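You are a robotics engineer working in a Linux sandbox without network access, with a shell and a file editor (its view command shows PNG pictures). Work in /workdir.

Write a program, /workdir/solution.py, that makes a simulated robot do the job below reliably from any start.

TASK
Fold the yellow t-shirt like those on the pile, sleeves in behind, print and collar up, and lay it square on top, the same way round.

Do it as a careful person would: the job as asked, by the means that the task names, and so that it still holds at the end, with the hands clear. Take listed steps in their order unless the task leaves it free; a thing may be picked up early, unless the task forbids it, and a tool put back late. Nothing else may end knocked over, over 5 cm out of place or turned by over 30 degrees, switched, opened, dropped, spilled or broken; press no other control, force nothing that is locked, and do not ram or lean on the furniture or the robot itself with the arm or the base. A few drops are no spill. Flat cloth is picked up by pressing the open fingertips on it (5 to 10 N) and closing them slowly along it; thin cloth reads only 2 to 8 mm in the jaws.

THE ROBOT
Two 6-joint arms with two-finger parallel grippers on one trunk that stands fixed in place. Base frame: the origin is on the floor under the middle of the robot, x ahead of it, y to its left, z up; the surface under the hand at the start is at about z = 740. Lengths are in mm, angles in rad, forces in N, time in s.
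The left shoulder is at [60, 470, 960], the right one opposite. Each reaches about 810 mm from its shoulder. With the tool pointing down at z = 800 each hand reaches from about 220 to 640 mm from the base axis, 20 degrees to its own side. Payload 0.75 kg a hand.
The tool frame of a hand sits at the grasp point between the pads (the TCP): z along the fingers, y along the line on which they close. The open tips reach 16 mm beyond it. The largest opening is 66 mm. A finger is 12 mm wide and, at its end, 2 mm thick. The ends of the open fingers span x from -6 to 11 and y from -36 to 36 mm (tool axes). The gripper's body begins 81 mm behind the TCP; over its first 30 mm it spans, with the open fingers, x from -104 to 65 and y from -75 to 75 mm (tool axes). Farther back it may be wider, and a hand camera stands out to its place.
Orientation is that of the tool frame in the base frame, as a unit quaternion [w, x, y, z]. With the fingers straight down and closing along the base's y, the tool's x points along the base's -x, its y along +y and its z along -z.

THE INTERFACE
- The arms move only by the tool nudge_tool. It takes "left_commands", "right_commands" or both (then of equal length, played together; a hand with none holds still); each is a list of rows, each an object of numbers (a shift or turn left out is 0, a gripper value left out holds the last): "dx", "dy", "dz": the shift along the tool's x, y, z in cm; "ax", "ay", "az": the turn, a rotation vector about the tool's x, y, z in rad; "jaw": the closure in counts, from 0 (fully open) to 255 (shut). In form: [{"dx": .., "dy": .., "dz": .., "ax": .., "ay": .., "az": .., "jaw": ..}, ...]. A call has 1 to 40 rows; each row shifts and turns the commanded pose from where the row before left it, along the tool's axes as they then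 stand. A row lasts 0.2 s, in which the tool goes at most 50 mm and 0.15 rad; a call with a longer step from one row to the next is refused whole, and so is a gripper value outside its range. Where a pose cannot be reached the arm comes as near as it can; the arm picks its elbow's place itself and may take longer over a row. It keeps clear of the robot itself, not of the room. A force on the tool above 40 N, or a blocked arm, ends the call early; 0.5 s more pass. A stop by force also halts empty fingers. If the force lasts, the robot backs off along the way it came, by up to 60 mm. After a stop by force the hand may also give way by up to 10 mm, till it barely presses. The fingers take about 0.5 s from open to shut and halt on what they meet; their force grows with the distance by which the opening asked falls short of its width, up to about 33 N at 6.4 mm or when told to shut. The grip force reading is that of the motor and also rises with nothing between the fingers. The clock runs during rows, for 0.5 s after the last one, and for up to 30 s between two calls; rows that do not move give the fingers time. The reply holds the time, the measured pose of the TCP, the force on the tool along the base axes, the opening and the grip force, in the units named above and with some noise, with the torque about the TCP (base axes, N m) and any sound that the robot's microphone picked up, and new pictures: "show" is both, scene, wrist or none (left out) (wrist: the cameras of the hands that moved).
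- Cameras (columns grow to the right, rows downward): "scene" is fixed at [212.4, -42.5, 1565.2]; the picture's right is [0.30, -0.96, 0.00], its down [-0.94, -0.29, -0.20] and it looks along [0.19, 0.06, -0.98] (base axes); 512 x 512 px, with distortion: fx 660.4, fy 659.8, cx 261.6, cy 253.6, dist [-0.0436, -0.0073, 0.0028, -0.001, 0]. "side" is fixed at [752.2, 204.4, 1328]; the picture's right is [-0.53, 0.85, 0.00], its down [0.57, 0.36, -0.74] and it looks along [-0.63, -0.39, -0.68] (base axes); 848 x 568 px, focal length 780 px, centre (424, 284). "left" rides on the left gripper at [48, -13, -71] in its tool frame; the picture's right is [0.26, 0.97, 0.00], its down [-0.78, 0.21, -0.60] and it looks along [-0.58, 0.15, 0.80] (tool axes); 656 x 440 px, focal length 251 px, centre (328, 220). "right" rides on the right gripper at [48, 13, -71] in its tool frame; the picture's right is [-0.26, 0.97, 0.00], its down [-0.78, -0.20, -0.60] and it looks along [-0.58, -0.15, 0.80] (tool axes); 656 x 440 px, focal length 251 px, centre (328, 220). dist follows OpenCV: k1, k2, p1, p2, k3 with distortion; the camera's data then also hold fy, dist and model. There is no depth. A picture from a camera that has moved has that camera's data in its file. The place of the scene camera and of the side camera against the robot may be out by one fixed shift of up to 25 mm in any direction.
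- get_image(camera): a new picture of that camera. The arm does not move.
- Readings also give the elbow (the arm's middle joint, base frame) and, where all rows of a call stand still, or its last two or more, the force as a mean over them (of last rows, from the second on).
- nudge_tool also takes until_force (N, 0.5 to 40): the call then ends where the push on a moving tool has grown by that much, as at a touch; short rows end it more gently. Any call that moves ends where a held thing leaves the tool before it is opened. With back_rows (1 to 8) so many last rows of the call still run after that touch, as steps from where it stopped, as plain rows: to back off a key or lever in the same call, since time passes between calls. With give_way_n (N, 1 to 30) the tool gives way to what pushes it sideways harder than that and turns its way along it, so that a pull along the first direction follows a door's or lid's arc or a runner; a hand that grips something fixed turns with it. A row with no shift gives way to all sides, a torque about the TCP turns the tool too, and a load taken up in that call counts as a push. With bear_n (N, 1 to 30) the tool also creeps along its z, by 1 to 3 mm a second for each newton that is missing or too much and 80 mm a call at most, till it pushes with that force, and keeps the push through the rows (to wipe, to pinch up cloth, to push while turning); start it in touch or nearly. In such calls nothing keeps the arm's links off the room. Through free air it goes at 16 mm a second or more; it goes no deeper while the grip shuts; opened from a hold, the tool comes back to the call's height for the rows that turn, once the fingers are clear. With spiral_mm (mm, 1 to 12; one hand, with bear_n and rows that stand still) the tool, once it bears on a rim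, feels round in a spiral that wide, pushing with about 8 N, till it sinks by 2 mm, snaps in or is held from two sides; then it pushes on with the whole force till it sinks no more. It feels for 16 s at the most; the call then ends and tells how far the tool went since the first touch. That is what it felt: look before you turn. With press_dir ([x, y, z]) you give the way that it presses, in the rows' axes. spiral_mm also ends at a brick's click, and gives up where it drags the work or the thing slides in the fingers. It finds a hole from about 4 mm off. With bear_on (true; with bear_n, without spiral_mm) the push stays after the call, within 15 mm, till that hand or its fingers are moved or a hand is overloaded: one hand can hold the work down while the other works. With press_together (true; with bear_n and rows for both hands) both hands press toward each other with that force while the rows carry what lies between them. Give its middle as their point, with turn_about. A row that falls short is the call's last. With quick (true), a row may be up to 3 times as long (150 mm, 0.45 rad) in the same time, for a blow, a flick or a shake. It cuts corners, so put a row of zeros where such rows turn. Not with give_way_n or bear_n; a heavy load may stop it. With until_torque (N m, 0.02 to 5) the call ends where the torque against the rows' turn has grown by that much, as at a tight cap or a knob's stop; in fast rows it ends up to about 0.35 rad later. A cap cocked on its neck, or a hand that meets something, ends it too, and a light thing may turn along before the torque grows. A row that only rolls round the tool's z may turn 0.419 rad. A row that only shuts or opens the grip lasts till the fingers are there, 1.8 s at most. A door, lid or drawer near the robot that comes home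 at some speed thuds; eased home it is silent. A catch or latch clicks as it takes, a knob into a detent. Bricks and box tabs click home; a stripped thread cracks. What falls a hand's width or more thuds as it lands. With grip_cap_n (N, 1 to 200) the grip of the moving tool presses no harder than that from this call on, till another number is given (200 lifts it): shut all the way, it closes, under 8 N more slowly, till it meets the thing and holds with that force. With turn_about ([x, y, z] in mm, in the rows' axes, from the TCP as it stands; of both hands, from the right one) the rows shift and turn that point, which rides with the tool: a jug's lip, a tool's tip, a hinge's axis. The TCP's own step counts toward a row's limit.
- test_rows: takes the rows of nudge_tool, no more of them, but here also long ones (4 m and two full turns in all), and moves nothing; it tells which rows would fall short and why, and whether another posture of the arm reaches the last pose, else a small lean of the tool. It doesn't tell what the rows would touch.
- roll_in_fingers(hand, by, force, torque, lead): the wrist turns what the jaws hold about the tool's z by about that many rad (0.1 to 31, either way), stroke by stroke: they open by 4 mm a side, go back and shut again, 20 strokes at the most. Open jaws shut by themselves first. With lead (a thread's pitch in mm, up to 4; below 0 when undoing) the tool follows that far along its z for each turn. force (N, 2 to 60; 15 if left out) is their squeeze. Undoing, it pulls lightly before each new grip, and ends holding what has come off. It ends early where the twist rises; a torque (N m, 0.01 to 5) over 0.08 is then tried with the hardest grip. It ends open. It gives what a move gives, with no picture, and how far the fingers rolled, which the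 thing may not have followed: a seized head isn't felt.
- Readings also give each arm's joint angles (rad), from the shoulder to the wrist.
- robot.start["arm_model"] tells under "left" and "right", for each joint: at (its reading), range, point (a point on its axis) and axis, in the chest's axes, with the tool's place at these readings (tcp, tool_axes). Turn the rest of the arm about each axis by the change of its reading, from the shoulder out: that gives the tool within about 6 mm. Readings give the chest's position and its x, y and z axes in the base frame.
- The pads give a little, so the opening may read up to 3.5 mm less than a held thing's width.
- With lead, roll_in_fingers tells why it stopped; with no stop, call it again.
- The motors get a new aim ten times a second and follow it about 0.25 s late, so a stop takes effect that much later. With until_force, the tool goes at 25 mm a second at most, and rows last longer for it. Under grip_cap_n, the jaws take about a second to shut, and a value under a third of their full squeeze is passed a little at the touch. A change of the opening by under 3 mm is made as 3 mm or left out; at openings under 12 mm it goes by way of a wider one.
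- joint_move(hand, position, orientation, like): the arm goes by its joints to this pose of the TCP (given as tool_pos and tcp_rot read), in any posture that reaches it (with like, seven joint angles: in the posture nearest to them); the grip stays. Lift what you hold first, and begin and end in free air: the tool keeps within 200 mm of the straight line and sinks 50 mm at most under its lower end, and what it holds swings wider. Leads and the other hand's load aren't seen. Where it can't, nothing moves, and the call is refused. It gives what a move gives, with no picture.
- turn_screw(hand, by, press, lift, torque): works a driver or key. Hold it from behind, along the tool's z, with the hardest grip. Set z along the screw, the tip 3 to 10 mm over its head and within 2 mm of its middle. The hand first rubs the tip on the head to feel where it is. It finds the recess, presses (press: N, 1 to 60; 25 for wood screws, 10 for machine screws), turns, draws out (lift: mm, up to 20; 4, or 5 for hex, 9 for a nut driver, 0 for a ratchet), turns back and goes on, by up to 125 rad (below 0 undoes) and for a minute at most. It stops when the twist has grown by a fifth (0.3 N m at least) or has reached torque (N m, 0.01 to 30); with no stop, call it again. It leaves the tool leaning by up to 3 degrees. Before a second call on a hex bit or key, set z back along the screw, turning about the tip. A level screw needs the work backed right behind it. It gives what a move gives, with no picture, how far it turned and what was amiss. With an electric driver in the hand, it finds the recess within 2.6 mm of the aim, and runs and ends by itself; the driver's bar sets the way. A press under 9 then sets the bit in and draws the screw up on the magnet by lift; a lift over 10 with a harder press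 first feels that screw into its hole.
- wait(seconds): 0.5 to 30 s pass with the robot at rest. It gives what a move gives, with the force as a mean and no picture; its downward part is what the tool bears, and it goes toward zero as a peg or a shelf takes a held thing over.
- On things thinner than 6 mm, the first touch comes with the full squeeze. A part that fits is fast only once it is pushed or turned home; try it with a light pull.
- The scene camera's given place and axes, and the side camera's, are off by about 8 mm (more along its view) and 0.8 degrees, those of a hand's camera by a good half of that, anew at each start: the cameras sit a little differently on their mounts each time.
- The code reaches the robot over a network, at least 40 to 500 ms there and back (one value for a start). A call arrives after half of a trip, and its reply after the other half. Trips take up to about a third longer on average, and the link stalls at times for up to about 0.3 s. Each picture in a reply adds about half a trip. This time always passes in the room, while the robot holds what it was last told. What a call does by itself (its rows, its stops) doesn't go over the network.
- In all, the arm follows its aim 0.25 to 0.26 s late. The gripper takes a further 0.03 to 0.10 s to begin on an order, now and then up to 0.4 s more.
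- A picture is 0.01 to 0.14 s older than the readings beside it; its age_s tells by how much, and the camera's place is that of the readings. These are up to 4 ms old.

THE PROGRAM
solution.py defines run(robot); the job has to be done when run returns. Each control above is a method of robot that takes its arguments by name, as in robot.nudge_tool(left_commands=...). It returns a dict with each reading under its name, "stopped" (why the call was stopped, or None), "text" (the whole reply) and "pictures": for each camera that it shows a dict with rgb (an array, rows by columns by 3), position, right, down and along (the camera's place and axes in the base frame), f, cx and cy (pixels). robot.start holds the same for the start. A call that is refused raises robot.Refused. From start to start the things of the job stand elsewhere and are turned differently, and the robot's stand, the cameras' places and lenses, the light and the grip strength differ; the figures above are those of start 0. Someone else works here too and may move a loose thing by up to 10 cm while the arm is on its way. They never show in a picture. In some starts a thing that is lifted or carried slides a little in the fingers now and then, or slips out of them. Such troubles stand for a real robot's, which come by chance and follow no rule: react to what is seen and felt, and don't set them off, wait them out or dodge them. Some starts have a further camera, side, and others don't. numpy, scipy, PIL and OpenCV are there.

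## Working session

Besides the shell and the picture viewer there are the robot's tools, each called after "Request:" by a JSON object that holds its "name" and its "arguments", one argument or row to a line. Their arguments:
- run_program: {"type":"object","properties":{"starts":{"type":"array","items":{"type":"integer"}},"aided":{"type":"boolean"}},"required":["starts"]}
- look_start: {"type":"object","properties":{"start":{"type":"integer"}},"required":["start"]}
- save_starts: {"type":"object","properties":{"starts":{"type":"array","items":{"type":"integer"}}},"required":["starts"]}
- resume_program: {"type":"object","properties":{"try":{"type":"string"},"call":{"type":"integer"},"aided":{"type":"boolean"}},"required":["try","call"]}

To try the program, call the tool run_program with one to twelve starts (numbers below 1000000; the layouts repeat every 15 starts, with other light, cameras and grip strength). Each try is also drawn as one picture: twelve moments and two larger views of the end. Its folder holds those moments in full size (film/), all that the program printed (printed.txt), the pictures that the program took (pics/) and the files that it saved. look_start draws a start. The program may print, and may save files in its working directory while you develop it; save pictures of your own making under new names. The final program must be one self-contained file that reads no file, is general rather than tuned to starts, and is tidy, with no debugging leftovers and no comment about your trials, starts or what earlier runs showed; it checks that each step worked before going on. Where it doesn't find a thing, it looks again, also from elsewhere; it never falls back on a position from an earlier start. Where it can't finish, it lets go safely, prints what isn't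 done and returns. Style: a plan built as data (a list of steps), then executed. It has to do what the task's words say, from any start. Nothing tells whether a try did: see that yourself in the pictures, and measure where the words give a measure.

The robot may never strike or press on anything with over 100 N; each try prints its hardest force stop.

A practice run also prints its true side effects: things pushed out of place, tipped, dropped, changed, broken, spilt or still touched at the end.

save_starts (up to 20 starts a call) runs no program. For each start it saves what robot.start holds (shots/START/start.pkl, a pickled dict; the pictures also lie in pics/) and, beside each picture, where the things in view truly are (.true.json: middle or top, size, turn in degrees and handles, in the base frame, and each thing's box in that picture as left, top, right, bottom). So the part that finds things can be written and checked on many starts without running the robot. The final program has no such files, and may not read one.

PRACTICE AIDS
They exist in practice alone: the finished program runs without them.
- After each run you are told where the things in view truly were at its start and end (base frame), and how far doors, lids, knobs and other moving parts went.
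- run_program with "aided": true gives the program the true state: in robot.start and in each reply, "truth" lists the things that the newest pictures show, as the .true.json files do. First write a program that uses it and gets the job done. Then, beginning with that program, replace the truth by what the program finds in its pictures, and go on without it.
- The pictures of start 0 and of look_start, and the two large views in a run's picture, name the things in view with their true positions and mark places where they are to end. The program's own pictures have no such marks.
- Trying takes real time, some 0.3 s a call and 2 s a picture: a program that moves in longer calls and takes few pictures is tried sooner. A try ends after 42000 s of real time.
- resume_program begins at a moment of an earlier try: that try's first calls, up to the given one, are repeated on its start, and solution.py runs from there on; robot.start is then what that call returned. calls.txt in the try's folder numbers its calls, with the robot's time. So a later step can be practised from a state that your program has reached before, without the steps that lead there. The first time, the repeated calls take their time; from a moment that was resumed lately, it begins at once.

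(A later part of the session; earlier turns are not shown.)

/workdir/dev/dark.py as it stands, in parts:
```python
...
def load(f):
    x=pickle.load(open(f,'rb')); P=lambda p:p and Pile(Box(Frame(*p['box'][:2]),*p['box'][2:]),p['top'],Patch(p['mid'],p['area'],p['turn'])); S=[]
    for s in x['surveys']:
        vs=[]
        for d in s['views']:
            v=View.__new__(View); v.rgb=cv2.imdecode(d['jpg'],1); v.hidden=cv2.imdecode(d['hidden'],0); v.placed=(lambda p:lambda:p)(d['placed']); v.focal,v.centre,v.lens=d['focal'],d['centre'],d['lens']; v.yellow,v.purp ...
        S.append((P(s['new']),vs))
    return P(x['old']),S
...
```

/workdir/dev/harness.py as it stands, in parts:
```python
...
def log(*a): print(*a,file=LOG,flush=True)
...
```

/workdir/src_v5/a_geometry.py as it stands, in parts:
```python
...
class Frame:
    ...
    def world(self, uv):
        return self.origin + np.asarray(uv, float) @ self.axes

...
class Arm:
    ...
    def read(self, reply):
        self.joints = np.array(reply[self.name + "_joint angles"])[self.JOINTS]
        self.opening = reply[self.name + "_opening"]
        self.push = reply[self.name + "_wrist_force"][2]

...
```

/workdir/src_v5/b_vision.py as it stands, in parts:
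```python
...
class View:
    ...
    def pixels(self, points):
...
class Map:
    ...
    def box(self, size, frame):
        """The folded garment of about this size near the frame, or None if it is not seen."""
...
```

```bash
cd /workdir && cat src/b_vision.py src/c_body.py
```

```text
# ---------------------------------------------------------------- seeing

# What the open fingers hide from the left hand's camera, in focal lengths from its centre.
FINGERS = [np.array([(-1.4, -0.40), (-0.22, -0.40), (-0.21, -0.12), (-0.72, 0.9), (-1.4, 0.9)]),
           np.array([(0.23, -0.08), (0.29, -0.21), (0.45, -0.21), (1.4, 0.22), (1.4, 0.9), (0.40, 0.9)])]

Patch = namedtuple("Patch", "middle area turn")  # the square print; its turn is that of its diagonals
Pile = namedtuple("Pile", "box top patch")  # the top shirt's outline, its height and its print


def cloth_masks(rgb):
    """Where a picture shows yellow cloth, and where it shows the purple print."""
    red, green, blue = cv2.split(cv2.GaussianBlur(rgb.astype(np.float32), (0, 0), 0.8))
    strength = np.minimum(red, 1.25 * green) - blue
    hue = (strength > np.maximum(0.3 * red, 30)) & (green > 0.58 * red) & (green < 1.2 * red)
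    window = np.ones((7, 7), np.uint8)
    inside = cv2.erode(hue.astype(np.uint8), window) > 0
    yellow = inside | (hue & (strength > 0.5 * cv2.dilate(strength, window)))
    purple = (blue - green > np.maximum(0.3 * blue, 30)) & (red > green)
    return yellow.astype(np.uint8), purple.astype(np.uint8)


def borders(mask, unknown):
    """Points (column, row) on the outer borders of a mask, away from where it is unknown."""
    barred = cv2.dilate(unknown.astype(np.uint8), np.ones((7, 7), np.uint8),
                        borderType=cv2.BORDER_CONSTANT, borderValue=1)
    found = [np.zeros((0, 2))]
    for contour in cv2.findContours(mask.astype(np.uint8), cv2.RETR_EXTERNAL, cv2.CHAIN_APPROX_NONE)[0]:
        ring = contour[:, 0]
        if len(ring) > 60:
            along = np.roll(ring, -3, 0) - np.roll(ring, 3, 0)
            out = np.c_[-along[:, 1], along[:, 0]] / (np.linalg.norm(along, axis=1)[:, None] + 1e-9)
            smooth = sum(np.roll(ring, k, 0) for k in range(-2, 3)) / 5 + 0.5 * out
            found.append(smooth[barred[ring[:, 1], ring[:, 0]] == 0])
    return np.vstack(found)


class View:
    """A picture, with its camera's place put right by the arm's offsets and the mount's."""

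    def __init__(self, name, picture, arms, mount):
        self.name, self.mount, self.rgb = name, mount, picture["rgb"]
        self.arm = arms.get(name)
        self.joints = self.arm.joints if self.arm else None
        self.position = np.array(picture["position"], float)
        self.axes = np.array([picture["right"], picture["down"], picture["along"]], float).T
        self.focal = np.array([picture["f"], picture.get("fy", picture["f"])], float)
        self.centre = np.array([picture["cx"], picture["cy"]], float)
        self.lens = np.array(picture.get("dist", np.zeros(5)), float)
        self.yellow, self.purple = cloth_masks(self.rgb)
        self.hidden = np.zeros(self.yellow.shape, np.uint8)
        if self.arm:
            for finger in FINGERS:
                corners = finger * (SIDE[name], 1) * self.focal + self.centre
                cv2.fillPoly(self.hidden, [corners.astype(np.int32)], 1)
        for other in arms.values():
            if other is not self.arm:
                self.hide(other.balls())

    def hide(self, balls):
        position, axes = self.placed()
        for centre, radius in balls:
            x, y, depth = (centre - position) @ axes
            if depth > radius and np.hypot(x, y) < 2 * depth:
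                column, row = (np.array([x, y]) / depth * self.focal + self.centre).astype(int)
                size = self.focal[0] * radius * np.linalg.norm([x, y, depth]) / depth ** 2
                cv2.circle(self.hidden, (int(column), int(row)), int(size), 1, -1)

    def placed(self):
        position, axes = self.position, self.axes
        if self.arm:
            read_tcp, read_tool = self.arm.forward(self.joints)[:2]
            tcp, tool = self.arm.forward(self.joints + self.arm.offsets)[:2]
            position, axes = tcp + tool @ read_tool.T @ (position - read_tcp), tool @ read_tool.T @ axes
        return position + axes @ self.mount[:3], axes @ turn(self.mount[3:])

    def pixels(self, points):
        position, axes = self.placed()
        local = (points - position) @ axes
        x, y = np.moveaxis(local[..., :2] / np.maximum(local[..., 2:], 1), -1, 0)
        k1, k2, p1, p2, k3 = self.lens
        square = np.minimum(x * x + y * y, 1)
        gain = 1 + square * (k1 + square * (k2 + square * k3))
        bent = np.stack([x * gain + 2 * p1 * x * y + p2 * (square + 2 * x * x),
                         y * gain + 2 * p2 * x * y + p1 * (square + 2 * y * y)], -1)
        return np.where(local[..., 2:] > 1, np.clip(bent * self.focal + self.centre, -9, 9999), -9)

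    def rays(self, pixels):
        flat = ((pixels - self.centre) / self.focal).reshape(-1, 1, 2)
        return np.c_[cv2.undistortPoints(flat, np.eye(3), self.lens)[:, 0], np.ones(len(pixels))]

    def ground(self, rays, z):
        position, axes = self.placed()
        ways = rays @ axes.T
        return position[:2] + ways[:, :2] * ((z - position[2]) / np.minimum(ways[:, 2], -0.05))[:, None]

    def behind_beam(self, xy, z):
        """Whether the sight of these points passes through the beam or ends on its face."""
        position, x = self.placed()[0], xy[..., 0]
        share = min((BEAM_TOP - z) / max(position[2] - z, 1), 1)
        return np.minimum(x, x + (position[0] - x) * share) < BEAM_FACE + 8


class Map:
    """What several views show on a level plane around a place, steep views counting most."""

    def __init__(self, views, centre, radius, z=CLOTH, step=2.0, share=0.5, flattest=0.35):
        self.centre, self.radius, self.step = np.asarray(centre[:2]), radius, step
        self.corner = self.centre - radius
        ticks = np.arange(0, 2 * radius, step)
        self.xy = self.corner + np.stack(np.meshgrid(ticks, ticks), -1)
        points = np.dstack([self.xy, np.full(self.xy.shape[:2], z)])
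        sums = np.zeros(self.xy.shape[:2] + (3,))
        for view in views:
            layers = np.dstack([view.yellow | view.purple, view.purple, 1 - view.hidden]).astype(np.float32)
            seen = cv2.remap(layers, view.pixels(points).astype(np.float32), None, cv2.INTER_LINEAR)
            sight = view.placed()[0] - points
            steep = sight[..., 2] / np.linalg.norm(sight, axis=-1)
            usable = (seen[..., 2] > 0.99) & (steep > flattest) & ~view.behind_beam(self.xy, z)
            sums += seen * (usable * steep ** 8)[..., None]
        self.known = sums[..., 2] > 0
        self.cloth = sums[..., 0] > share * sums[..., 2]
        self.purple = sums[..., 1] / np.maximum(sums[..., 2], 1e-9)

    def edge(self):
        return self.corner + self.step * borders(self.cloth, ~self.known)

    def filled(self, corners):
        """The share of a polygon that is cloth, as far as it is seen."""
        inside = np.zeros(self.known.shape, np.uint8)
        cv2.fillPoly(inside, [np.round((corners - self.corner) / self.step).astype(np.int32)], 1)
        return (inside & self.cloth).sum() / max((inside & self.known).sum(), 1)

    def differs(self, views):
        """Whether newer views show cloth where the table was bare, or the other way round."""
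        newer = Map(views, self.centre, self.radius, step=self.step, flattest=0.7)
        changed = (newer.cloth != self.cloth) & newer.known & self.known
        return cv2.erode(changed.astype(np.uint8), np.ones((int(30 / self.step),) * 2), borderValue=0).any()

    def search(self, polygon, yaws):
        """The frame in which the polygon, with bare table round it, matches best."""
        pivot = middle_of(polygon)
        votes = np.where(self.cloth, 1.0, -0.6).astype(np.float32) * self.known
        half = int(np.linalg.norm(polygon - pivot, axis=1).max() / self.step) + 10
        best = (-np.inf, None)
        for yaw in yaws:
            shape = np.zeros((2 * half + 1,) * 2, np.float32)
            corners = Frame.placing(pivot, (0, 0), yaw).world(polygon) / self.step + half
            cv2.fillPoly(shape, [np.round(corners).astype(np.int32)], 1)
            kernel = 2 * shape - cv2.dilate(shape, np.ones((2 * int(16 / self.step) + 1,) * 2))
            _, score, _, (column, row) = cv2.minMaxLoc(cv2.filter2D(votes, -1, kernel, borderType=cv2.BORDER_CONSTANT))
            if score > best[0]:
                best = (score, Frame.placing(pivot, self.xy[row, column], yaw))
        return best[1]

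    def fit(self, polygon, frame, pivot, where=None):
        """The frame near this one that lays the polygon on the cloth's edge, and how much of the
        edge then lies on it. where(uv) picks the part of the edge that counts."""
        points, change = self.edge(), np.zeros(3)
        for scale in (12, 5, 2):
            local = frame.moved(pivot, change).local(points)
            used = points[(np.abs(signed_distance(local, polygon)) < 40) & (where(local) if where else True)]
            if len(used) * self.step < 50:
                return frame, 0.0

            def gaps(x):
                return signed_distance(frame.moved(pivot, x).local(used), polygon)

            change = least_squares(lambda x: np.r_[softened(gaps(x), scale), x / (30, 30, 8)], change).x
        return frame.moved(pivot, change), np.mean(np.abs(gaps(change)) < 10)

    def box(self, size, frame):
        """The folded garment of about this size near the frame, or None if it is not seen."""
        points, length, width = self.edge(), size.length, size.width
        for slack in (45, 25):
            u, v = frame.local(points).T
            along, across = (u > 15) & (u < length - 55), np.abs(v) < width / 2 - 15
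            parts = [along & (np.abs(v - side * width / 2) < slack) for side in (1, -1)]
            parts += [across & (np.abs(u - end) < slack) for end in (0, length - 10)]
            if min(map(np.count_nonzero, parts)) * self.step < 40:
                return None
            left, right = (fitted_line(u[part], v[part]) for part in parts[:2])
            near, far = np.median(u[parts[2]]), np.percentile(u[parts[3]], 94)
            middle, spread = (left + right) / 2, left - right
            frame = Frame(frame.world((near, np.polyval(middle, near))), frame.yaw + np.degrees(middle[0]))
            length, width = far - near, np.polyval(spread, (near + far) / 2)
        return Box(frame, length, width, spread[0] * length)

    def print_patch(self):
        """The largest purple patch, or None."""
        labels = cv2.connectedComponents((self.purple > 0.5).astype(np.uint8))[1]
        areas = np.bincount(labels.ravel())[1:] * self.step ** 2
        if areas.max(initial=0) < 500:
            return None
        points = self.xy[labels == 1 + areas.argmax()]
        spokes = (points - points.mean(0)) @ (1, 1j)
        return Patch(points.mean(0), areas.max(), np.angle((spokes ** 4).sum(), deg=True) / 4)


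def pile_in(views, near):
    """The pile whose print is near this place, or None. Its height is that at which the views
    agree about the print, and its collar lies at the end farther from the print."""
    def sharpness(z):
        purple = Map(views, near, 110, z).purple
        return (purple ** 2).sum() / (purple.sum() + 1)

    top = max(range(765, 865, 3), key=sharpness)
    patch = Map(views, near, 150, top).print_patch()
    if patch is None:
        return None
    found = Map(views, near, 230, top - 8, share=0.85)
    frame = found.search(PACKET.polygon(), range(0, 180, 3))
    if frame.local(patch.middle)[0] > PACKET.length / 2:
        frame = Frame(frame.world((PACKET.length, 0)), frame.yaw + 180)
    box = found.box(PACKET, Frame(frame.origin, wrap(frame.yaw)))
    return box and Pile(box, top, patch)


def calibrate(views, arms, mounts, frame):
    """Fit the joints' offsets, the cameras' mounts and the shirt's frame to its outline in all
    the views. Gives the frame and the share of the outline's points that agree."""
    rays = []
    for view in views:
        pixels = borders(view.yellow, view.hidden)
        rays.append(view.rays(pixels[::len(pixels) // 120 + 1]) if len(pixels) else np.zeros((0, 3)))
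    spread = np.r_[40, 40, 5, [1.2, 1.2, 1.2, 3, 2, 2] * 2,
                   np.ravel([[4.5] * 3 + [0.4] * 3 if name in arms else [14] * 3 + [0.7] * 3 for name in mounts])]

    def apply(x):
        for arm, offsets in zip(arms.values(), x[3:15].reshape(2, 6)):
            arm.offsets = np.radians(offsets)
        for mount, values in zip(mounts.values(), x[15:].reshape(-1, 6)):
            mount[:] = values
        return frame.moved(MIDDLE, x[:3])

    def gaps(x, chosen):
        shirt = apply(x)
        return signed_distance(shirt.local(np.vstack([v.ground(r, CLOTH) for v, r in zip(views, chosen)])), SHIRT)

    x = np.zeros(len(spread))
    for scale in (25, 10, 4, 2):
        shirt, chosen = apply(x), []
        for view, ray in zip(views, rays):
            xy = view.ground(ray, CLOTH)
            near = np.abs(signed_distance(shirt.local(xy), SHIRT)) < 20 + 2 * scale
            chosen.append(ray[near & ~view.behind_beam(xy, CLOTH)])
        x = least_squares(lambda x: np.r_[0.6 * softened(gaps(x, chosen), scale), x / spread], x,
                          x_scale=spread, ftol=1e-3, max_nfev=15).x
    agreeing = np.mean(np.abs(gaps(x, chosen)) < 4)
    return apply(x), agreeing


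# ---------------------------------------------------------------- moving

# Places from which the left hand's camera looks at something: (x and y from it, z, yaw, tilt).
# Those of the right hand are their mirror images.
LOOK = [(-60, 250, 1040, -90, tilt) for tilt in (0, 17, 34)]
LOOK_ROUND = [(50, 170, 960, -150, 10), (-40, 130, 890, -160, 0), (-30, 130, 930, -60, 12),
              (-50, 130, 900, 40, 8), (-130, 140, 1000, 0, 6), (-130, 140, 1000, 0, 28)]
LOOK_AHEAD = [(-100, 0, 1060, 0, tilt) for tilt in (0, 17, 34)]
LOOK_HIGH = [(0, -120, 1060, 90, 5), (0, -120, 1060, 90, 22), (110, 0, 1020, -150, 10), (50, 60, 1040, -60, 4)]

REST = {hand: pose((330, 330 * SIDE[hand]), 1020, -45 * SIDE[hand]) for hand in HANDS}

# A pinch at an edge: the place on the edge, the way inward, how far outside it the outer finger
# stands, the opening, the dip of the outer finger, about the hand's yaw, its lean toward its
# shoulder, and how far it goes inward as it closes.
Grip = namedtuple("Grip", "edge inward outside opening dip facing lean scoop", defaults=(0, 0))

PRESSED = 7.0  # how far the aim lies under the surface while a hand bears on it


class Stopped(Trouble):
    """The robot ended a move early."""


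class Body:
    """Both arms and the cameras, worked in true poses."""

    def __init__(self, robot):
        self.robot = robot
        self.arms = {hand: Arm(hand, robot.start) for hand in HANDS}
        self.mounts = {name: np.zeros(6) for name in robot.start["pictures"]}

    def actual(self, hand):
        return self.arms[hand].actual()

    def aim(self, hand):
        return self.arms[hand].aim()

    def holds(self, hand):
        """Whether there is cloth between the shut fingers."""
        return self.arms[hand].opening > 1.0

    def rows(self, hand, path, openings):
        """The rows that take a hand's aim along the path, and the joints at their end."""
        arm = self.arms[hand]
        rows, joints = [], arm.command
        for hand_pose, opening in zip(path, openings):
            tcp, tool = arm.forward(joints)[:2]
            joints = arm.joints_for(hand_pose, joints)
            next_tcp, next_tool = arm.forward(joints)[:2]
            step = np.r_[tool.T @ (next_tcp - tcp) / 10, Rotation.from_matrix(tool.T @ next_tool).as_rotvec()]
            rows.append(dict(zip(("dx", "dy", "dz", "ax", "ay", "az"), step.round(6).tolist())))
            if opening is not None:
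                rows[-1]["jaw"] = int(round(255 * (1 - min(opening / OPEN, 1))))
        return rows, joints

    def play(self, paths, openings=None, **options):
        """One row for each pose of the hands' paths, which are equally long."""
        count = len(next(iter(paths.values())))
        openings = openings if isinstance(openings, list) else [openings] * count
        for first in range(0, count, 40):
            parts = {hand: self.rows(hand, path[first:first + 40], openings[first:]) for hand, path in paths.items()}
            try:
                reply = self.robot.nudge_tool(**{hand + "_commands": part[0] for hand, part in parts.items()},
                                              **options)
            except self.robot.Refused as refusal:
                raise Trouble(f"a move was refused ({refusal})") from None
            for arm in self.arms.values():
                arm.read(reply)
            for hand, (_, joints) in parts.items():
                arm = self.arms[hand]
                arm.command = arm.joints if reply["stopped"] else joints
                if "bear_n" in options and not reply["stopped"]:
                    arm.sink_aim(arm.actual()[2] - PRESSED)
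            if reply["stopped"]:
                raise Stopped(reply["stopped"])

    def move(self, ways, step=42, opening=None, **options):
        """Take the hands' aims together through their lists of poses, at most step a row."""
        paths = {hand: [self.aim(hand)] for hand in ways}
        for leg in zip(*ways.values()):
            spans = [goal - path[-1] for goal, path in zip(leg, paths.values())]
            rows = max(max(np.linalg.norm(span[:3]) / step, (abs(span[3]) + np.linalg.norm(span[4:])) / 7.5)
                       for span in spans)
            for goal, path in zip(leg, paths.values()):
                path.extend(np.linspace(path[-1], goal, int(rows) + 2)[1:])
        self.play({hand: path[1:] for hand, path in paths.items()}, opening, **options)

    def follow(self, ways, piece=6, step=42, **options):
        """Like move, but piece by piece, each time making up for how far the hands trail."""
        count = len(next(iter(ways.values())))
        cuts = sorted({0, *range(count - 1, 0, -piece), count})
        for first, last in zip(cuts, cuts[1:]):
            pieces = {}
            for hand, way in ways.items():
                lag = np.clip(self.aim(hand) - self.actual(hand), -25, 25)
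                pieces[hand] = [shifted(goal, lag[:2], lag[2]) for goal in way[first:last]]
                if "bear_n" in options:
                    for goal in pieces[hand]:
                        goal[2] = self.aim(hand)[2]
            self.move(pieces, step, **options)

    def shift(self, hands, step=20, opening=None, **change):
        self.move({hand: [shifted(self.aim(hand), **change)] for hand in hands}, step, opening)

    def hold(self, hands, openings, **options):
        """Stand still for as many rows as there are openings."""
        self.play({hand: [self.aim(hand)] * len(openings) for hand in hands}, openings, **options)

    def settle(self, goals, opening=None):
        """Bring the hands truly to their goals. The joints stick, so each comes from the same
        side every time, and what is left over is then made up for."""
        wanted = {hand: self.arms[hand].joints_for(goal, self.arms[hand].joints) for hand, goal in goals.items()}
        commands = dict(wanted)
        for _ in range(4):
            ways = {}
            for hand, command in commands.items():
                arm = self.arms[hand]
                rising = np.sign(arm.joints_for(shifted(goals[hand], z=10), wanted[hand]) - wanted[hand] + 1e-4)
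                ways[hand] = [arm.pose_at(command + np.radians(back) * rising) for back in (1.3, 1.3, 0, 0)]
            self.move(ways, opening=opening)
            commands = {hand: command + wanted[hand] - self.arms[hand].joints for hand, command in commands.items()
                        if np.abs(goals[hand] - self.actual(hand)).max() > 1.8}
            if not commands:
                return

    def travel(self, goals, opening=OPEN, clear=850):
        """Go to the goals through free air, no lower than clear on the way."""
        for _ in range(2):
            ways = {}
            for hand, goal in goals.items():
                arm, here = self.arms[hand], self.aim(hand)
                ways[hand] = [arm.eased(shifted(end, z=max(clear - end[2], 0))) for end in (here, goal)] + [goal] * 2
            self.move(ways, opening=opening)
            astray = [hand for hand in goals if np.linalg.norm((goals[hand] - self.actual(hand))[:3]) > 20]
            if not astray:
                return
            for hand in astray:
                self.arms[hand].command = self.arms[hand].joints
        raise Trouble(f"the {astray[0]} hand does not get to its place")

    def view(self, name):
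        picture = self.robot.get_image(camera=name)["pictures"][name]
        return View(name, picture, self.arms, self.mounts[name])

    def look(self, centre, places=LOOK, hands=HANDS):
        """Views of a place from the hands' cameras; with both hands, from the fixed ones too."""
        views = []
        for dx, dy, z, yaw, tilt in places:
            goals = {}
            for hand in hands:
                arm, side = self.arms[hand], SIDE[hand]
                xy = np.maximum(centre + np.array([dx, side * dy]), (270, -np.inf))
                goals[hand] = arm.eased(pose(xy, z, arm.yaw_near(xy, side * yaw, 360), tilt * unit(side * yaw)))
            self.travel(goals)
            fixed = [name for name in self.mounts if name not in HANDS and hands == HANDS and not views]
            views += [self.view(name) for name in list(hands) + fixed]
        return views

    def press(self, goals, opening, force):
        """From above the goals, which lie on a surface: come down on them and bear on it."""
        if any(np.linalg.norm(goal[4:]) > 38 for goal in goals.values()):
            raise Trouble("a hand has no room to press on the cloth where it lies")
        self.settle({hand: shifted(goal, z=14) for hand, goal in goals.items()}, opening)
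        self.shift(goals, z=-11, step=6)
        bearing = set()
        for _ in range(5):
            self.hold(goals, [opening] * 3, bear_n=force)
            bearing |= {hand for hand in goals if self.arms[hand].push > force}
            if len(bearing) == len(goals):
                return
        raise Trouble("the fingers do not come to rest on the cloth")

    def sliding_paths(self, stations, pivot, spots, top):
        """The paths of hands that stay on their spots of a garment as it goes through the stations."""
        frames = [stations[0]]
        for station in stations[1:]:
            start = frames[-1]
            change = np.r_[station.world(pivot) - start.world(pivot), wrap(station.yaw - start.yaw)]
            rows = int(max(np.linalg.norm(change[:2]) / 18, abs(change[2]) / 4.5)) + 1
            frames += [start.moved(pivot, change * (k + 1) / rows) for k in range(rows)]
        between, halfway, paths = np.mean(list(spots.values()), 0), frames[len(frames) // 2], {}
        for hand, spot in spots.items():
            arm = self.arms[hand]
            yaw = arm.outward(halfway.world(spot)) - (frames[0].yaw + frames[-1].yaw) / 2
            taut = [between + (spot - between) * (1 + 0.005 * min(k, 3)) for k in range(len(frames))]
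            paths[hand] = arm.eased_path([pose(f.world(uv), top, yaw + f.yaw) for f, uv in zip(frames, taut)])
        return paths

    def slide(self, paths):
        """From above the paths' starts: press on the cloth and take it along them."""
        self.press({hand: path[0] for hand, path in paths.items()}, 10, 4)
        self.follow({hand: path[1:] + path[-1:] for hand, path in paths.items()}, piece=5, bear_n=4)
        self.shift(paths, z=55, step=15)

    def grip_pose(self, hand, grip, z):
        arm = self.arms[hand]
        xy = grip.edge + unit(grip.inward) * (grip.opening / 2 - grip.outside)
        yaw = grip.facing + wrap(grip.inward + 90 - grip.facing, 180)
        tilt = grip.dip * unit(grip.inward) + grip.lean * unit(yaw)
        return arm.eased(pose(xy, z, yaw, tilt), (yaw, yaw + 180))

    def pinch(self, grips, top):
        """From above the grips: press the open fingertips on the cloth and close them slowly."""
        opening = max(grip.opening for grip in grips.values())
        self.press({hand: self.grip_pose(hand, grip, top) for hand, grip in grips.items()}, opening, 6)
        for _ in range(3):
            left = max(self.arms[hand].opening for hand in grips)
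            openings = list(np.arange(left - 6, 9, -6)) + [0, 0]
            paths = {hand: [shifted(self.aim(hand), unit(grip.inward) * grip.scoop * (left - gap) / opening)
                            for gap in openings] for hand, grip in grips.items()}
            try:
                return self.play(paths, openings, bear_n=6)
            except Stopped:
                continue
        raise Trouble("the fingers do not close on the cloth")

    def carry(self, paths, early=0, **options):
        """Take what the hands hold along the paths. Where one of two loses it in the early rows,
        the other lays it back as it was; later, it carries on alone."""
        starts = {hand: shifted(self.actual(hand), z=6) for hand in paths}
        done, lead = 0, next(iter(paths))
        for _ in range(3):
            try:
                self.follow({hand: path[done:] for hand, path in paths.items()}, **options)
                if any(map(self.holds, paths)):
                    return
            except Stopped:
                done += int(np.linalg.norm((paths[lead][done:] - self.actual(lead))[:, :3], axis=1).argmin())
            holding = [hand for hand in paths if self.holds(hand)]
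            if holding and len(holding) < len(paths) and done < early:
                self.follow({hand: [shifted(row, z=0 if hand in holding else 30)
                                    for row in path[done::-1] + [starts[hand]] * 2] for hand, path in paths.items()})
                self.let_go({hand: np.zeros(2) for hand in holding})
            if not all(map(self.holds, paths)) and (done < early or not holding):
                raise Trouble("the cloth slipped out of the fingers")
        raise Trouble("the hands keep being stopped")

    def let_go(self, sweeps):
        """Open a little, stroke the held edge flat by each hand's sweep, and draw the fingers out."""
        opening = max(self.arms[hand].opening for hand in sweeps)
        stroke = [(0.15, 0), (0.3, 0), (0.65, 1), (1, 3)] if np.any(list(sweeps.values())) else [(0, 0)] * 2
        paths = {hand: [shifted(self.aim(hand), share * sweep, rise) for share, rise in stroke]
                 for hand, sweep in sweeps.items()}
        self.play(paths, [opening + 9] + [opening + 17] * (len(stroke) - 1))
        away = {hand: 25 * (UP - axes_of(self.aim(hand))[:, 2]) for hand in sweeps}
        self.move({hand: [self.arms[hand].eased(shifted(self.aim(hand), way[:2], way[2]))]
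                   for hand, way in away.items()}, step=13)

    def dip(self, hand, goal):
        """Come down gently on the goal, with the fingers a little apart."""
        self.travel({hand: shifted(goal, z=60)}, 20, clear=goal[2] + 60)
        self.follow({hand: [shifted(goal, z=z) for z in (34, 19, 6, 0, 0)]}, piece=3, step=14)

    def brush(self, hand, start, end):
        """Pass the fingertips from one point to the other, as far as the arm has room."""
        arm = self.arms[hand]
        yaw = arm.yaw_near(start, heading(start - end))
        path = [arm.eased(pose(point, point[2], yaw)) for point in np.linspace(start, end, 9)
                if np.linalg.norm(point[:2] - arm.shoulder[:2]) > NEAREST]
        self.dip(hand, path[0])
        self.follow({hand: path[1:]}, piece=4, step=18)
        self.shift([hand], z=60)

    def stretch(self, hand, point, way):
        """Hold the cloth down at the point with one fingertip, and slide the other away from it
        by opening the jaws. That draws it smooth and does not drag it along."""
        arm, openings = self.arms[hand], [29, 38, 47, 56, OPEN, OPEN]
        yaw, along = arm.yaw_near(point, way + 90), unit(way)
        self.dip(hand, arm.eased(pose(point[:2] + 10 * along, point[2], yaw, 4 * along)))
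        self.play({hand: [shifted(self.aim(hand), (gap - 20) / 2 * along, (gap - 20) / 30) for gap in openings]},
                  openings)
        self.shift([hand], z=60)

    def free(self):
        """Whatever the hands are at: bring held cloth down, let go of it and rise."""
        for hand, arm in self.arms.items():
            if self.holds(hand) and arm.opening < 15:
                self.shift([hand], z=min(860 - self.aim(hand)[2], 0))
            self.hold([hand], [max(arm.opening, 25)] * 2)
            self.move({hand: [arm.eased(shifted(self.aim(hand), z=max(900 - self.aim(hand)[2], 0)))]}, step=15)
```

```bash
cd /workdir && cat dev/dark.py; echo ------; cat dev/mku.py; echo ------; cat dev/x6.py; echo ------; cat dev/x7.py; echo -----; cat dev/rep.py; echo ----; cat dev/v34.py; nproc
```

```text
import sys,glob,pickle
exec(open('/workdir/src/a_geometry.py').read()+open('/workdir/src/b_vision.py').read())
def load(f):
    x=pickle.load(open(f,'rb')); P=lambda p:p and Pile(Box(Frame(*p['box'][:2]),*p['box'][2:]),p['top'],Patch(p['mid'],p['area'],p['turn'])); S=[]
    for s in x['surveys']:
        vs=[]
        for d in s['views']:
            v=View.__new__(View); v.rgb=cv2.imdecode(d['jpg'],1); v.hidden=cv2.imdecode(d['hidden'],0); v.placed=(lambda p:lambda:p)(d['placed']); v.focal,v.centre,v.lens=d['focal'],d['centre'],d['lens']; v.yellow,v.purple=cloth_masks(v.rgb); vs.append(v)
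        S.append((P(s['new']),vs))
    return P(x['old']),S
def warp(v,F,z,us,vs):
    V,U=np.meshgrid(vs,us); P=np.dstack([F.world(np.stack([U,V],-1)),np.full(U.shape,z)]); px=v.pixels(P).astype(np.float32)
    return cv2.remap(cv2.GaussianBlur(v.rgb,(0,0),1.2),px,None,1),cv2.remap((1-v.hidden).astype(np.float32),px,None,1)>.99,cv2.remap(cv2.erode(v.yellow,np.ones((3,3))).astype(np.float32),px,None,1)>.99,cv2.remap(cv2.dilate(v.purple,np.ones((9,9))).astype(np.float32),px,None,1)>0
------
"""mku.py 'run_start ...' exp.py 'settings' -> solution.py that goes on after an unaided try's last picture"""
import sys,base64,zlib
names,exp=sys.argv[1:3]; sett=sys.argv[3] if len(sys.argv)>3 else '{}'
exec(open('/workdir/dev/judge.py').read().split("if __name__=='__main__':\n    from")[0])
ST=[]
for nm in names.split():
    d='/workdir/runs/'+nm
    if not os.path.exists(d+'/st.pkl'):
        before,after,ag=rebuild(d); views,pv,arms,mounts,c=rebuild(d,True)
        old=pile_in(before,Map(before[:3],(400,-400),330,800).print_patch().middle); arms['right'].joints=after[-1].joints
        pickle.dump(dict(arms={h:dict(a.__dict__) for h,a in arms.items()},mounts=mounts,pile=[*old.box.middle(),old.box.frame.yaw,*old.box[1:],old.top,*old.patch.middle,*old.patch[1:]]),open(d+'/st.pkl','wb'))
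    ST.append(pickle.load(open(d+'/st.pkl','rb'))); C=[l for l in open(d+'/calls.txt') if 'get_image' in l]; fs=sorted(glob.glob(d+'/pics/*.png')); na=len(fs)-1-max(i for i,f in enumerate(fs) if f.endswith('scene.png')); print(nm,'resume at',C[-1].split()[0],'after lay',C[-(na//7-1)*7-1].split()[0])
src=''.join(open('/workdir/'+f).read() for f in ['src/a_geometry.py','src/b_vision.py','src/c_body.py','src/d_job.py','dev/harness.py','dev/over.py',exp])
src+=f'''
import base64,zlib
STS=pickle.loads(zlib.decompress(base64.b64decode({base64.b64encode(zlib.compress(pickle.dumps(ST)))!r})))
def run(robot):
    V.update({sett}); log(V)
    ST=min(STS,key=lambda s:np.abs(s['arms']['right']['joints']-np.array(robot.start['right_joint angles'])[Arm.JOINTS]).sum())
    b=Body.__new__(Body); b.robot=Spy(robot); b.mounts=ST['mounts']; b.arms={{}}
    for h,a in ST['arms'].items(): m=b.arms[h]=Arm.__new__(Arm); m.__dict__.update(a); m.read(robot.start); m.command=m.joints
    box=lambda n:Box(Frame.placing((n[3]/2,0),n[:2],n[2]),*n[3:6])
    j=Job.__new__(Job); JOB.append(j); j.body=b; j.map=None
    p=ST['pile']; j.pile=Pile(box(p),p[6],Patch(np.array(p[7:9]),p[9],p[10])); j.tag='neat'; j.pviews=[]
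    go(j)
'''
open('/workdir/solution.py','w').write(src)
------
def go(j):
    box,top,old=j.pile; b=j.body; log('top',top)
    def shot(tag):
        pano(b,tag,box,top); tlog(b,tag,box.frame)
        arm=b.arms['right']; xy=np.maximum(box.middle()+(-50,0),(270,-np.inf))+(0,200)
        b.travel({'right':arm.eased(pose(box.middle()+(30,235),top+60,-90,12*unit(-90)))},clear=900); save(b,tag+'low',b.view('right').rgb[::-1,::-1])
    shot('a0')
    for k,ops in enumerate(V['seq'],1):
        for op,*a in ops:
            if op=='b': b.brush('right',j.on_pile(*a[0]),j.on_pile(*a[1]))
            elif op=='s': j.stretch([a])
            else: globals()[op](j,*a)
        shot(f'a{k}')
    print([int(l.split("top_z': ")[1][:3]) for l in open('log.txt') if "top_z" in l])
def both(j,a,c):
    for s in V.get('order',(1,-1)): j.body.brush('right',j.on_pile(a[0],a[1]*s,a[2]),j.on_pile(c[0],c[1]*s,c[2]))
def fold(j): j.stretch(TO_FOLD)
def sides(j): j.stretch(TO_SIDES)
------
def shot(j,tag):
    box,top,old=j.pile; b=j.body
    pano(b,tag,box,top); tlog(b,tag,box.frame)
def both(j,a,c,order=(1,-1)):
    for s in order: j.body.brush('right',j.on_pile(a[0],a[1]*s,a[2]),j.on_pile(c[0],c[1]*s,c[2]))
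def fold(j): j.stretch(TO_FOLD)
def st(j,*a): j.stretch(a)
def peek(j,tag='p'):
    b=j.body; box=j.pile.box; save(b,tag+'right',b.view('right').rgb)
    b.travel({'left':pose((500,max(box.middle()[1]+330,-50)),960,-95,40*unit(-95))}); save(b,tag+'left',b.view('left').rgb[::-1,::-1])
def letgo(j): j.body.let_go({'right':-35*unit(j.pile.box.frame.yaw)})
def go(j):
    log('top',j.pile.top)
    for k,ops in enumerate(V['seq']):
        for op,*a in ops: globals()[op](j,*a)
        shot(j,f'a{k}')
    print([int(l.split("top_z': ")[1][:3]) for l in open('log.txt') if "top_z" in l])
-----
"""rep.py dirs: pano + low view after each group"""
import sys,glob,cv2,numpy as np
rows=[]; W=260
for p in sys.argv[1:]:
  for d in sorted(glob.glob(f'/workdir/runs/{p}*')):
    A=[cv2.resize(cv2.imread(f)[30:-30,30:-30],(W,W),interpolation=cv2.INTER_AREA) for f in sorted(glob.glob(d+'/s*_a?.jpg'))]
    B=[]
    for f in sorted(glob.glob(d+'/s*_a?low.jpg')):
        im=cv2.imread(f); b,g,r=cv2.split(im.astype(int)); m=((r-b>.35*r)&(r>60)&(g>.58*r)).astype(np.uint8)
        n,lab,st,ce=cv2.connectedComponentsWithStats(m); k=1+st[1:,4].argmax(); x,y,w,h=st[k,:4]; s=w//2+8
        q=np.pad(im,((400,400),(400,400),(0,0))); B.append(cv2.resize(q[400+y+h//2-s*2//3:400+y+h//2+s*2//3,400+x+w//2-s:400+x+w//2+s],(W,W*2//3),interpolation=cv2.INTER_AREA))
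    cv2.putText(A[0],d.split('/')[-1].replace('start',''),(3,13),0,.45,(255,255,255),1)
    rows.append(np.hstack(A))
    if B: rows.append(np.hstack(B))
w=max(r.shape[1] for r in rows)
cv2.imwrite('/workdir/tmp/m.png',np.vstack([np.pad(r,((0,0),(0,w-r.shape[1]),(0,0))) for r in rows]))
----
VARIANTS={}
def setup(v): pass
2
```

```bash
cd /workdir && cat > tmp/t2.py <<'EOF'
exec(open('/workdir/dev/dark.py').read())
def sharp(views, frame, z, side):
    v, u = np.meshgrid(side * np.arange(4, 69, 2), np.arange(70, 157, 2))
    points = np.dstack([frame.world(np.dstack([u, v])), np.full(u.shape, z)])
    slopes = []
    for view in views:
        barred = view.hidden | cv2.dilate(view.purple, np.ones((11, 11)))
        layers = np.dstack([cv2.GaussianBlur(view.rgb[..., 0], (0, 0), 1.2), 1 - barred]).astype(np.float32)
        red, plain = cv2.split(cv2.remap(layers, view.pixels(points).astype(np.float32), None, cv2.INTER_LINEAR))
        slope = 50 * np.hypot(*np.gradient(np.log(cv2.GaussianBlur(red, (0, 0), 1) + 5)))
        used = slope[3:-3, 3:-3][cv2.erode(plain, None)[3:-3, 3:-3] > 0.99]
        if len(used) > 200:
            slopes.append(np.percentile(used, 90))
    return np.mean(sorted(slopes)[-2:]) if slopes else 0
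R=[]
for f in sorted(glob.glob('tmp/w/*.pkl')):
    old,S=load(f)
    for k,(new,vs) in enumerate(S):
        if not new: print('none',f,k); continue
        for s in (1,-1): R.append((f[6:-4],k,'LR'[s<0],new.patch.area/old.patch.area,new.top-old.top,sharp(vs,old.box.frame,new.top,s),sharp(vs,new.box.frame,new.top,s)))
for sel,name in ((0,'laid'),(1,'after')):
    rows=[r for r in R if min(r[1],1)==sel]; rows.sort(key=lambda r:-max(r[5:]))
    print(name,len(rows),np.percentile([r[5:] for r in rows],[25,50,75],axis=0).round(2).T)
    for r in rows[:24]: print('%s:%d%s print %.2f rise %d  old %.1f new %.1f'%r)
EOF
OMP_NUM_THREADS=1 python3 tmp/t2.py; ls tmp/w | wc -l; ls runs | sed 's/_start.*//' | uniq -c | tail -22
```

```text
laid 168 [[0.58 0.84 1.28]
 [0.61 0.82 1.28]]
044_519:0R print 0.25 rise 36  old 12.8 new 12.7
041_455:0R print 0.59 rise 36  old 10.6 new 10.8
048_541:0R print 0.51 rise 42  old 3.9 new 10.8
048_541:0L print 0.51 rise 42  old 10.2 new 4.3
045_526:0R print 0.79 rise 36  old 10.1 new 8.7
042_468:0R print 0.46 rise 36  old 8.6 new 10.0
042_470:0R print 0.75 rise 39  old 9.8 new 10.0
045_530:0L print 0.73 rise 33  old 6.9 new 8.5
044_519:0L print 0.25 rise 36  old 7.1 new 7.3
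045_526:0L print 0.79 rise 36  old 6.8 new 4.8
048_549:0L print 0.66 rise 36  old 2.6 new 6.5
053_548:0R print 0.62 rise 36  old 5.5 new 6.2
043_482:0L print 0.97 rise 33  old 3.4 new 5.0
044_492:0R print 0.97 rise 45  old 2.2 new 4.0
053_551:0R print 0.97 rise 36  old 3.8 new 1.5
041_450:0R print 0.93 rise 30  old 0.8 new 3.6
048_549:0R print 0.66 rise 36  old 3.5 new 2.9
045_535:0L print 0.91 rise 36  old 3.1 new 3.4
048_551:0L print 0.93 rise 33  old 3.2 new 1.6
053_548:0L print 0.62 rise 36  old 2.9 new 2.6
041_464:0R print 0.91 rise 33  old 2.8 new 2.6
045_530:0R print 0.73 rise 33  old 2.4 new 2.4
044_492:0L print 0.97 rise 45  old 1.3 new 2.3
048_545:0L print 0.95 rise 30  old 1.7 new 2.2
after 180 [[0.58 0.74 1.24]
 [0.58 0.78 1.23]]
048_549:3L print 0.82 rise 36  old 8.1 new 7.9
044_519:2L print 0.83 rise 30  old 6.1 new 6.3
048_541:1L print 0.86 rise 36  old 6.0 new 5.6
042_468:1R print 0.95 rise 30  old 6.0 new 5.5
048_549:2R print 0.81 rise 36  old 5.5 new 5.7
048_549:3R print 0.82 rise 36  old 5.6 new 5.6
048_549:2L print 0.81 rise 36  old 5.6 new 5.6
044_519:3L print 0.79 rise 30  old 3.9 new 4.0
044_519:1L print 0.66 rise 24  old 3.7 new 3.9
044_519:2R print 0.83 rise 30  old 3.8 new 3.6
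044_519:3R print 0.79 rise 30  old 3.6 new 3.7
048_549:1R print 0.64 rise 33  old 3.6 new 2.8
048_549:1L print 0.64 rise 33  old 1.2 new 3.6
048_551:1L print 0.92 rise 30  old 3.4 new 1.7
045_530:1L print 0.98 rise 27  old 2.7 new 3.1
053_548:1L print 0.82 rise 30  old 2.9 new 3.0
045_535:1L print 0.98 rise 27  old 2.9 new 2.8
053_541:1L print 0.94 rise 39  old 2.8 new 0.5
044_518:1R print 1.00 rise 33  old 2.8 new 1.0
041_464:1R print 0.94 rise 30  old 2.7 new 2.2
053_548:2L print 0.79 rise 27  old 2.0 new 2.7
053_548:3L print 0.73 rise 27  old 2.0 new 2.5
053_549:1R print 0.88 rise 36  old 2.5 new 1.2
044_494:1R print 0.99 rise 27  old 2.3 new 0.9
84
     12 033
     12 034
     12 035
     12 036
      1 037
      1 038
     12 039
     12 040
     12 041
     12 042
     12 043
     12 044
     12 045
      1 046
      1 047
     12 048
      1 049
      1 050
      1 051
      1 052
     12 053
      1 054
```

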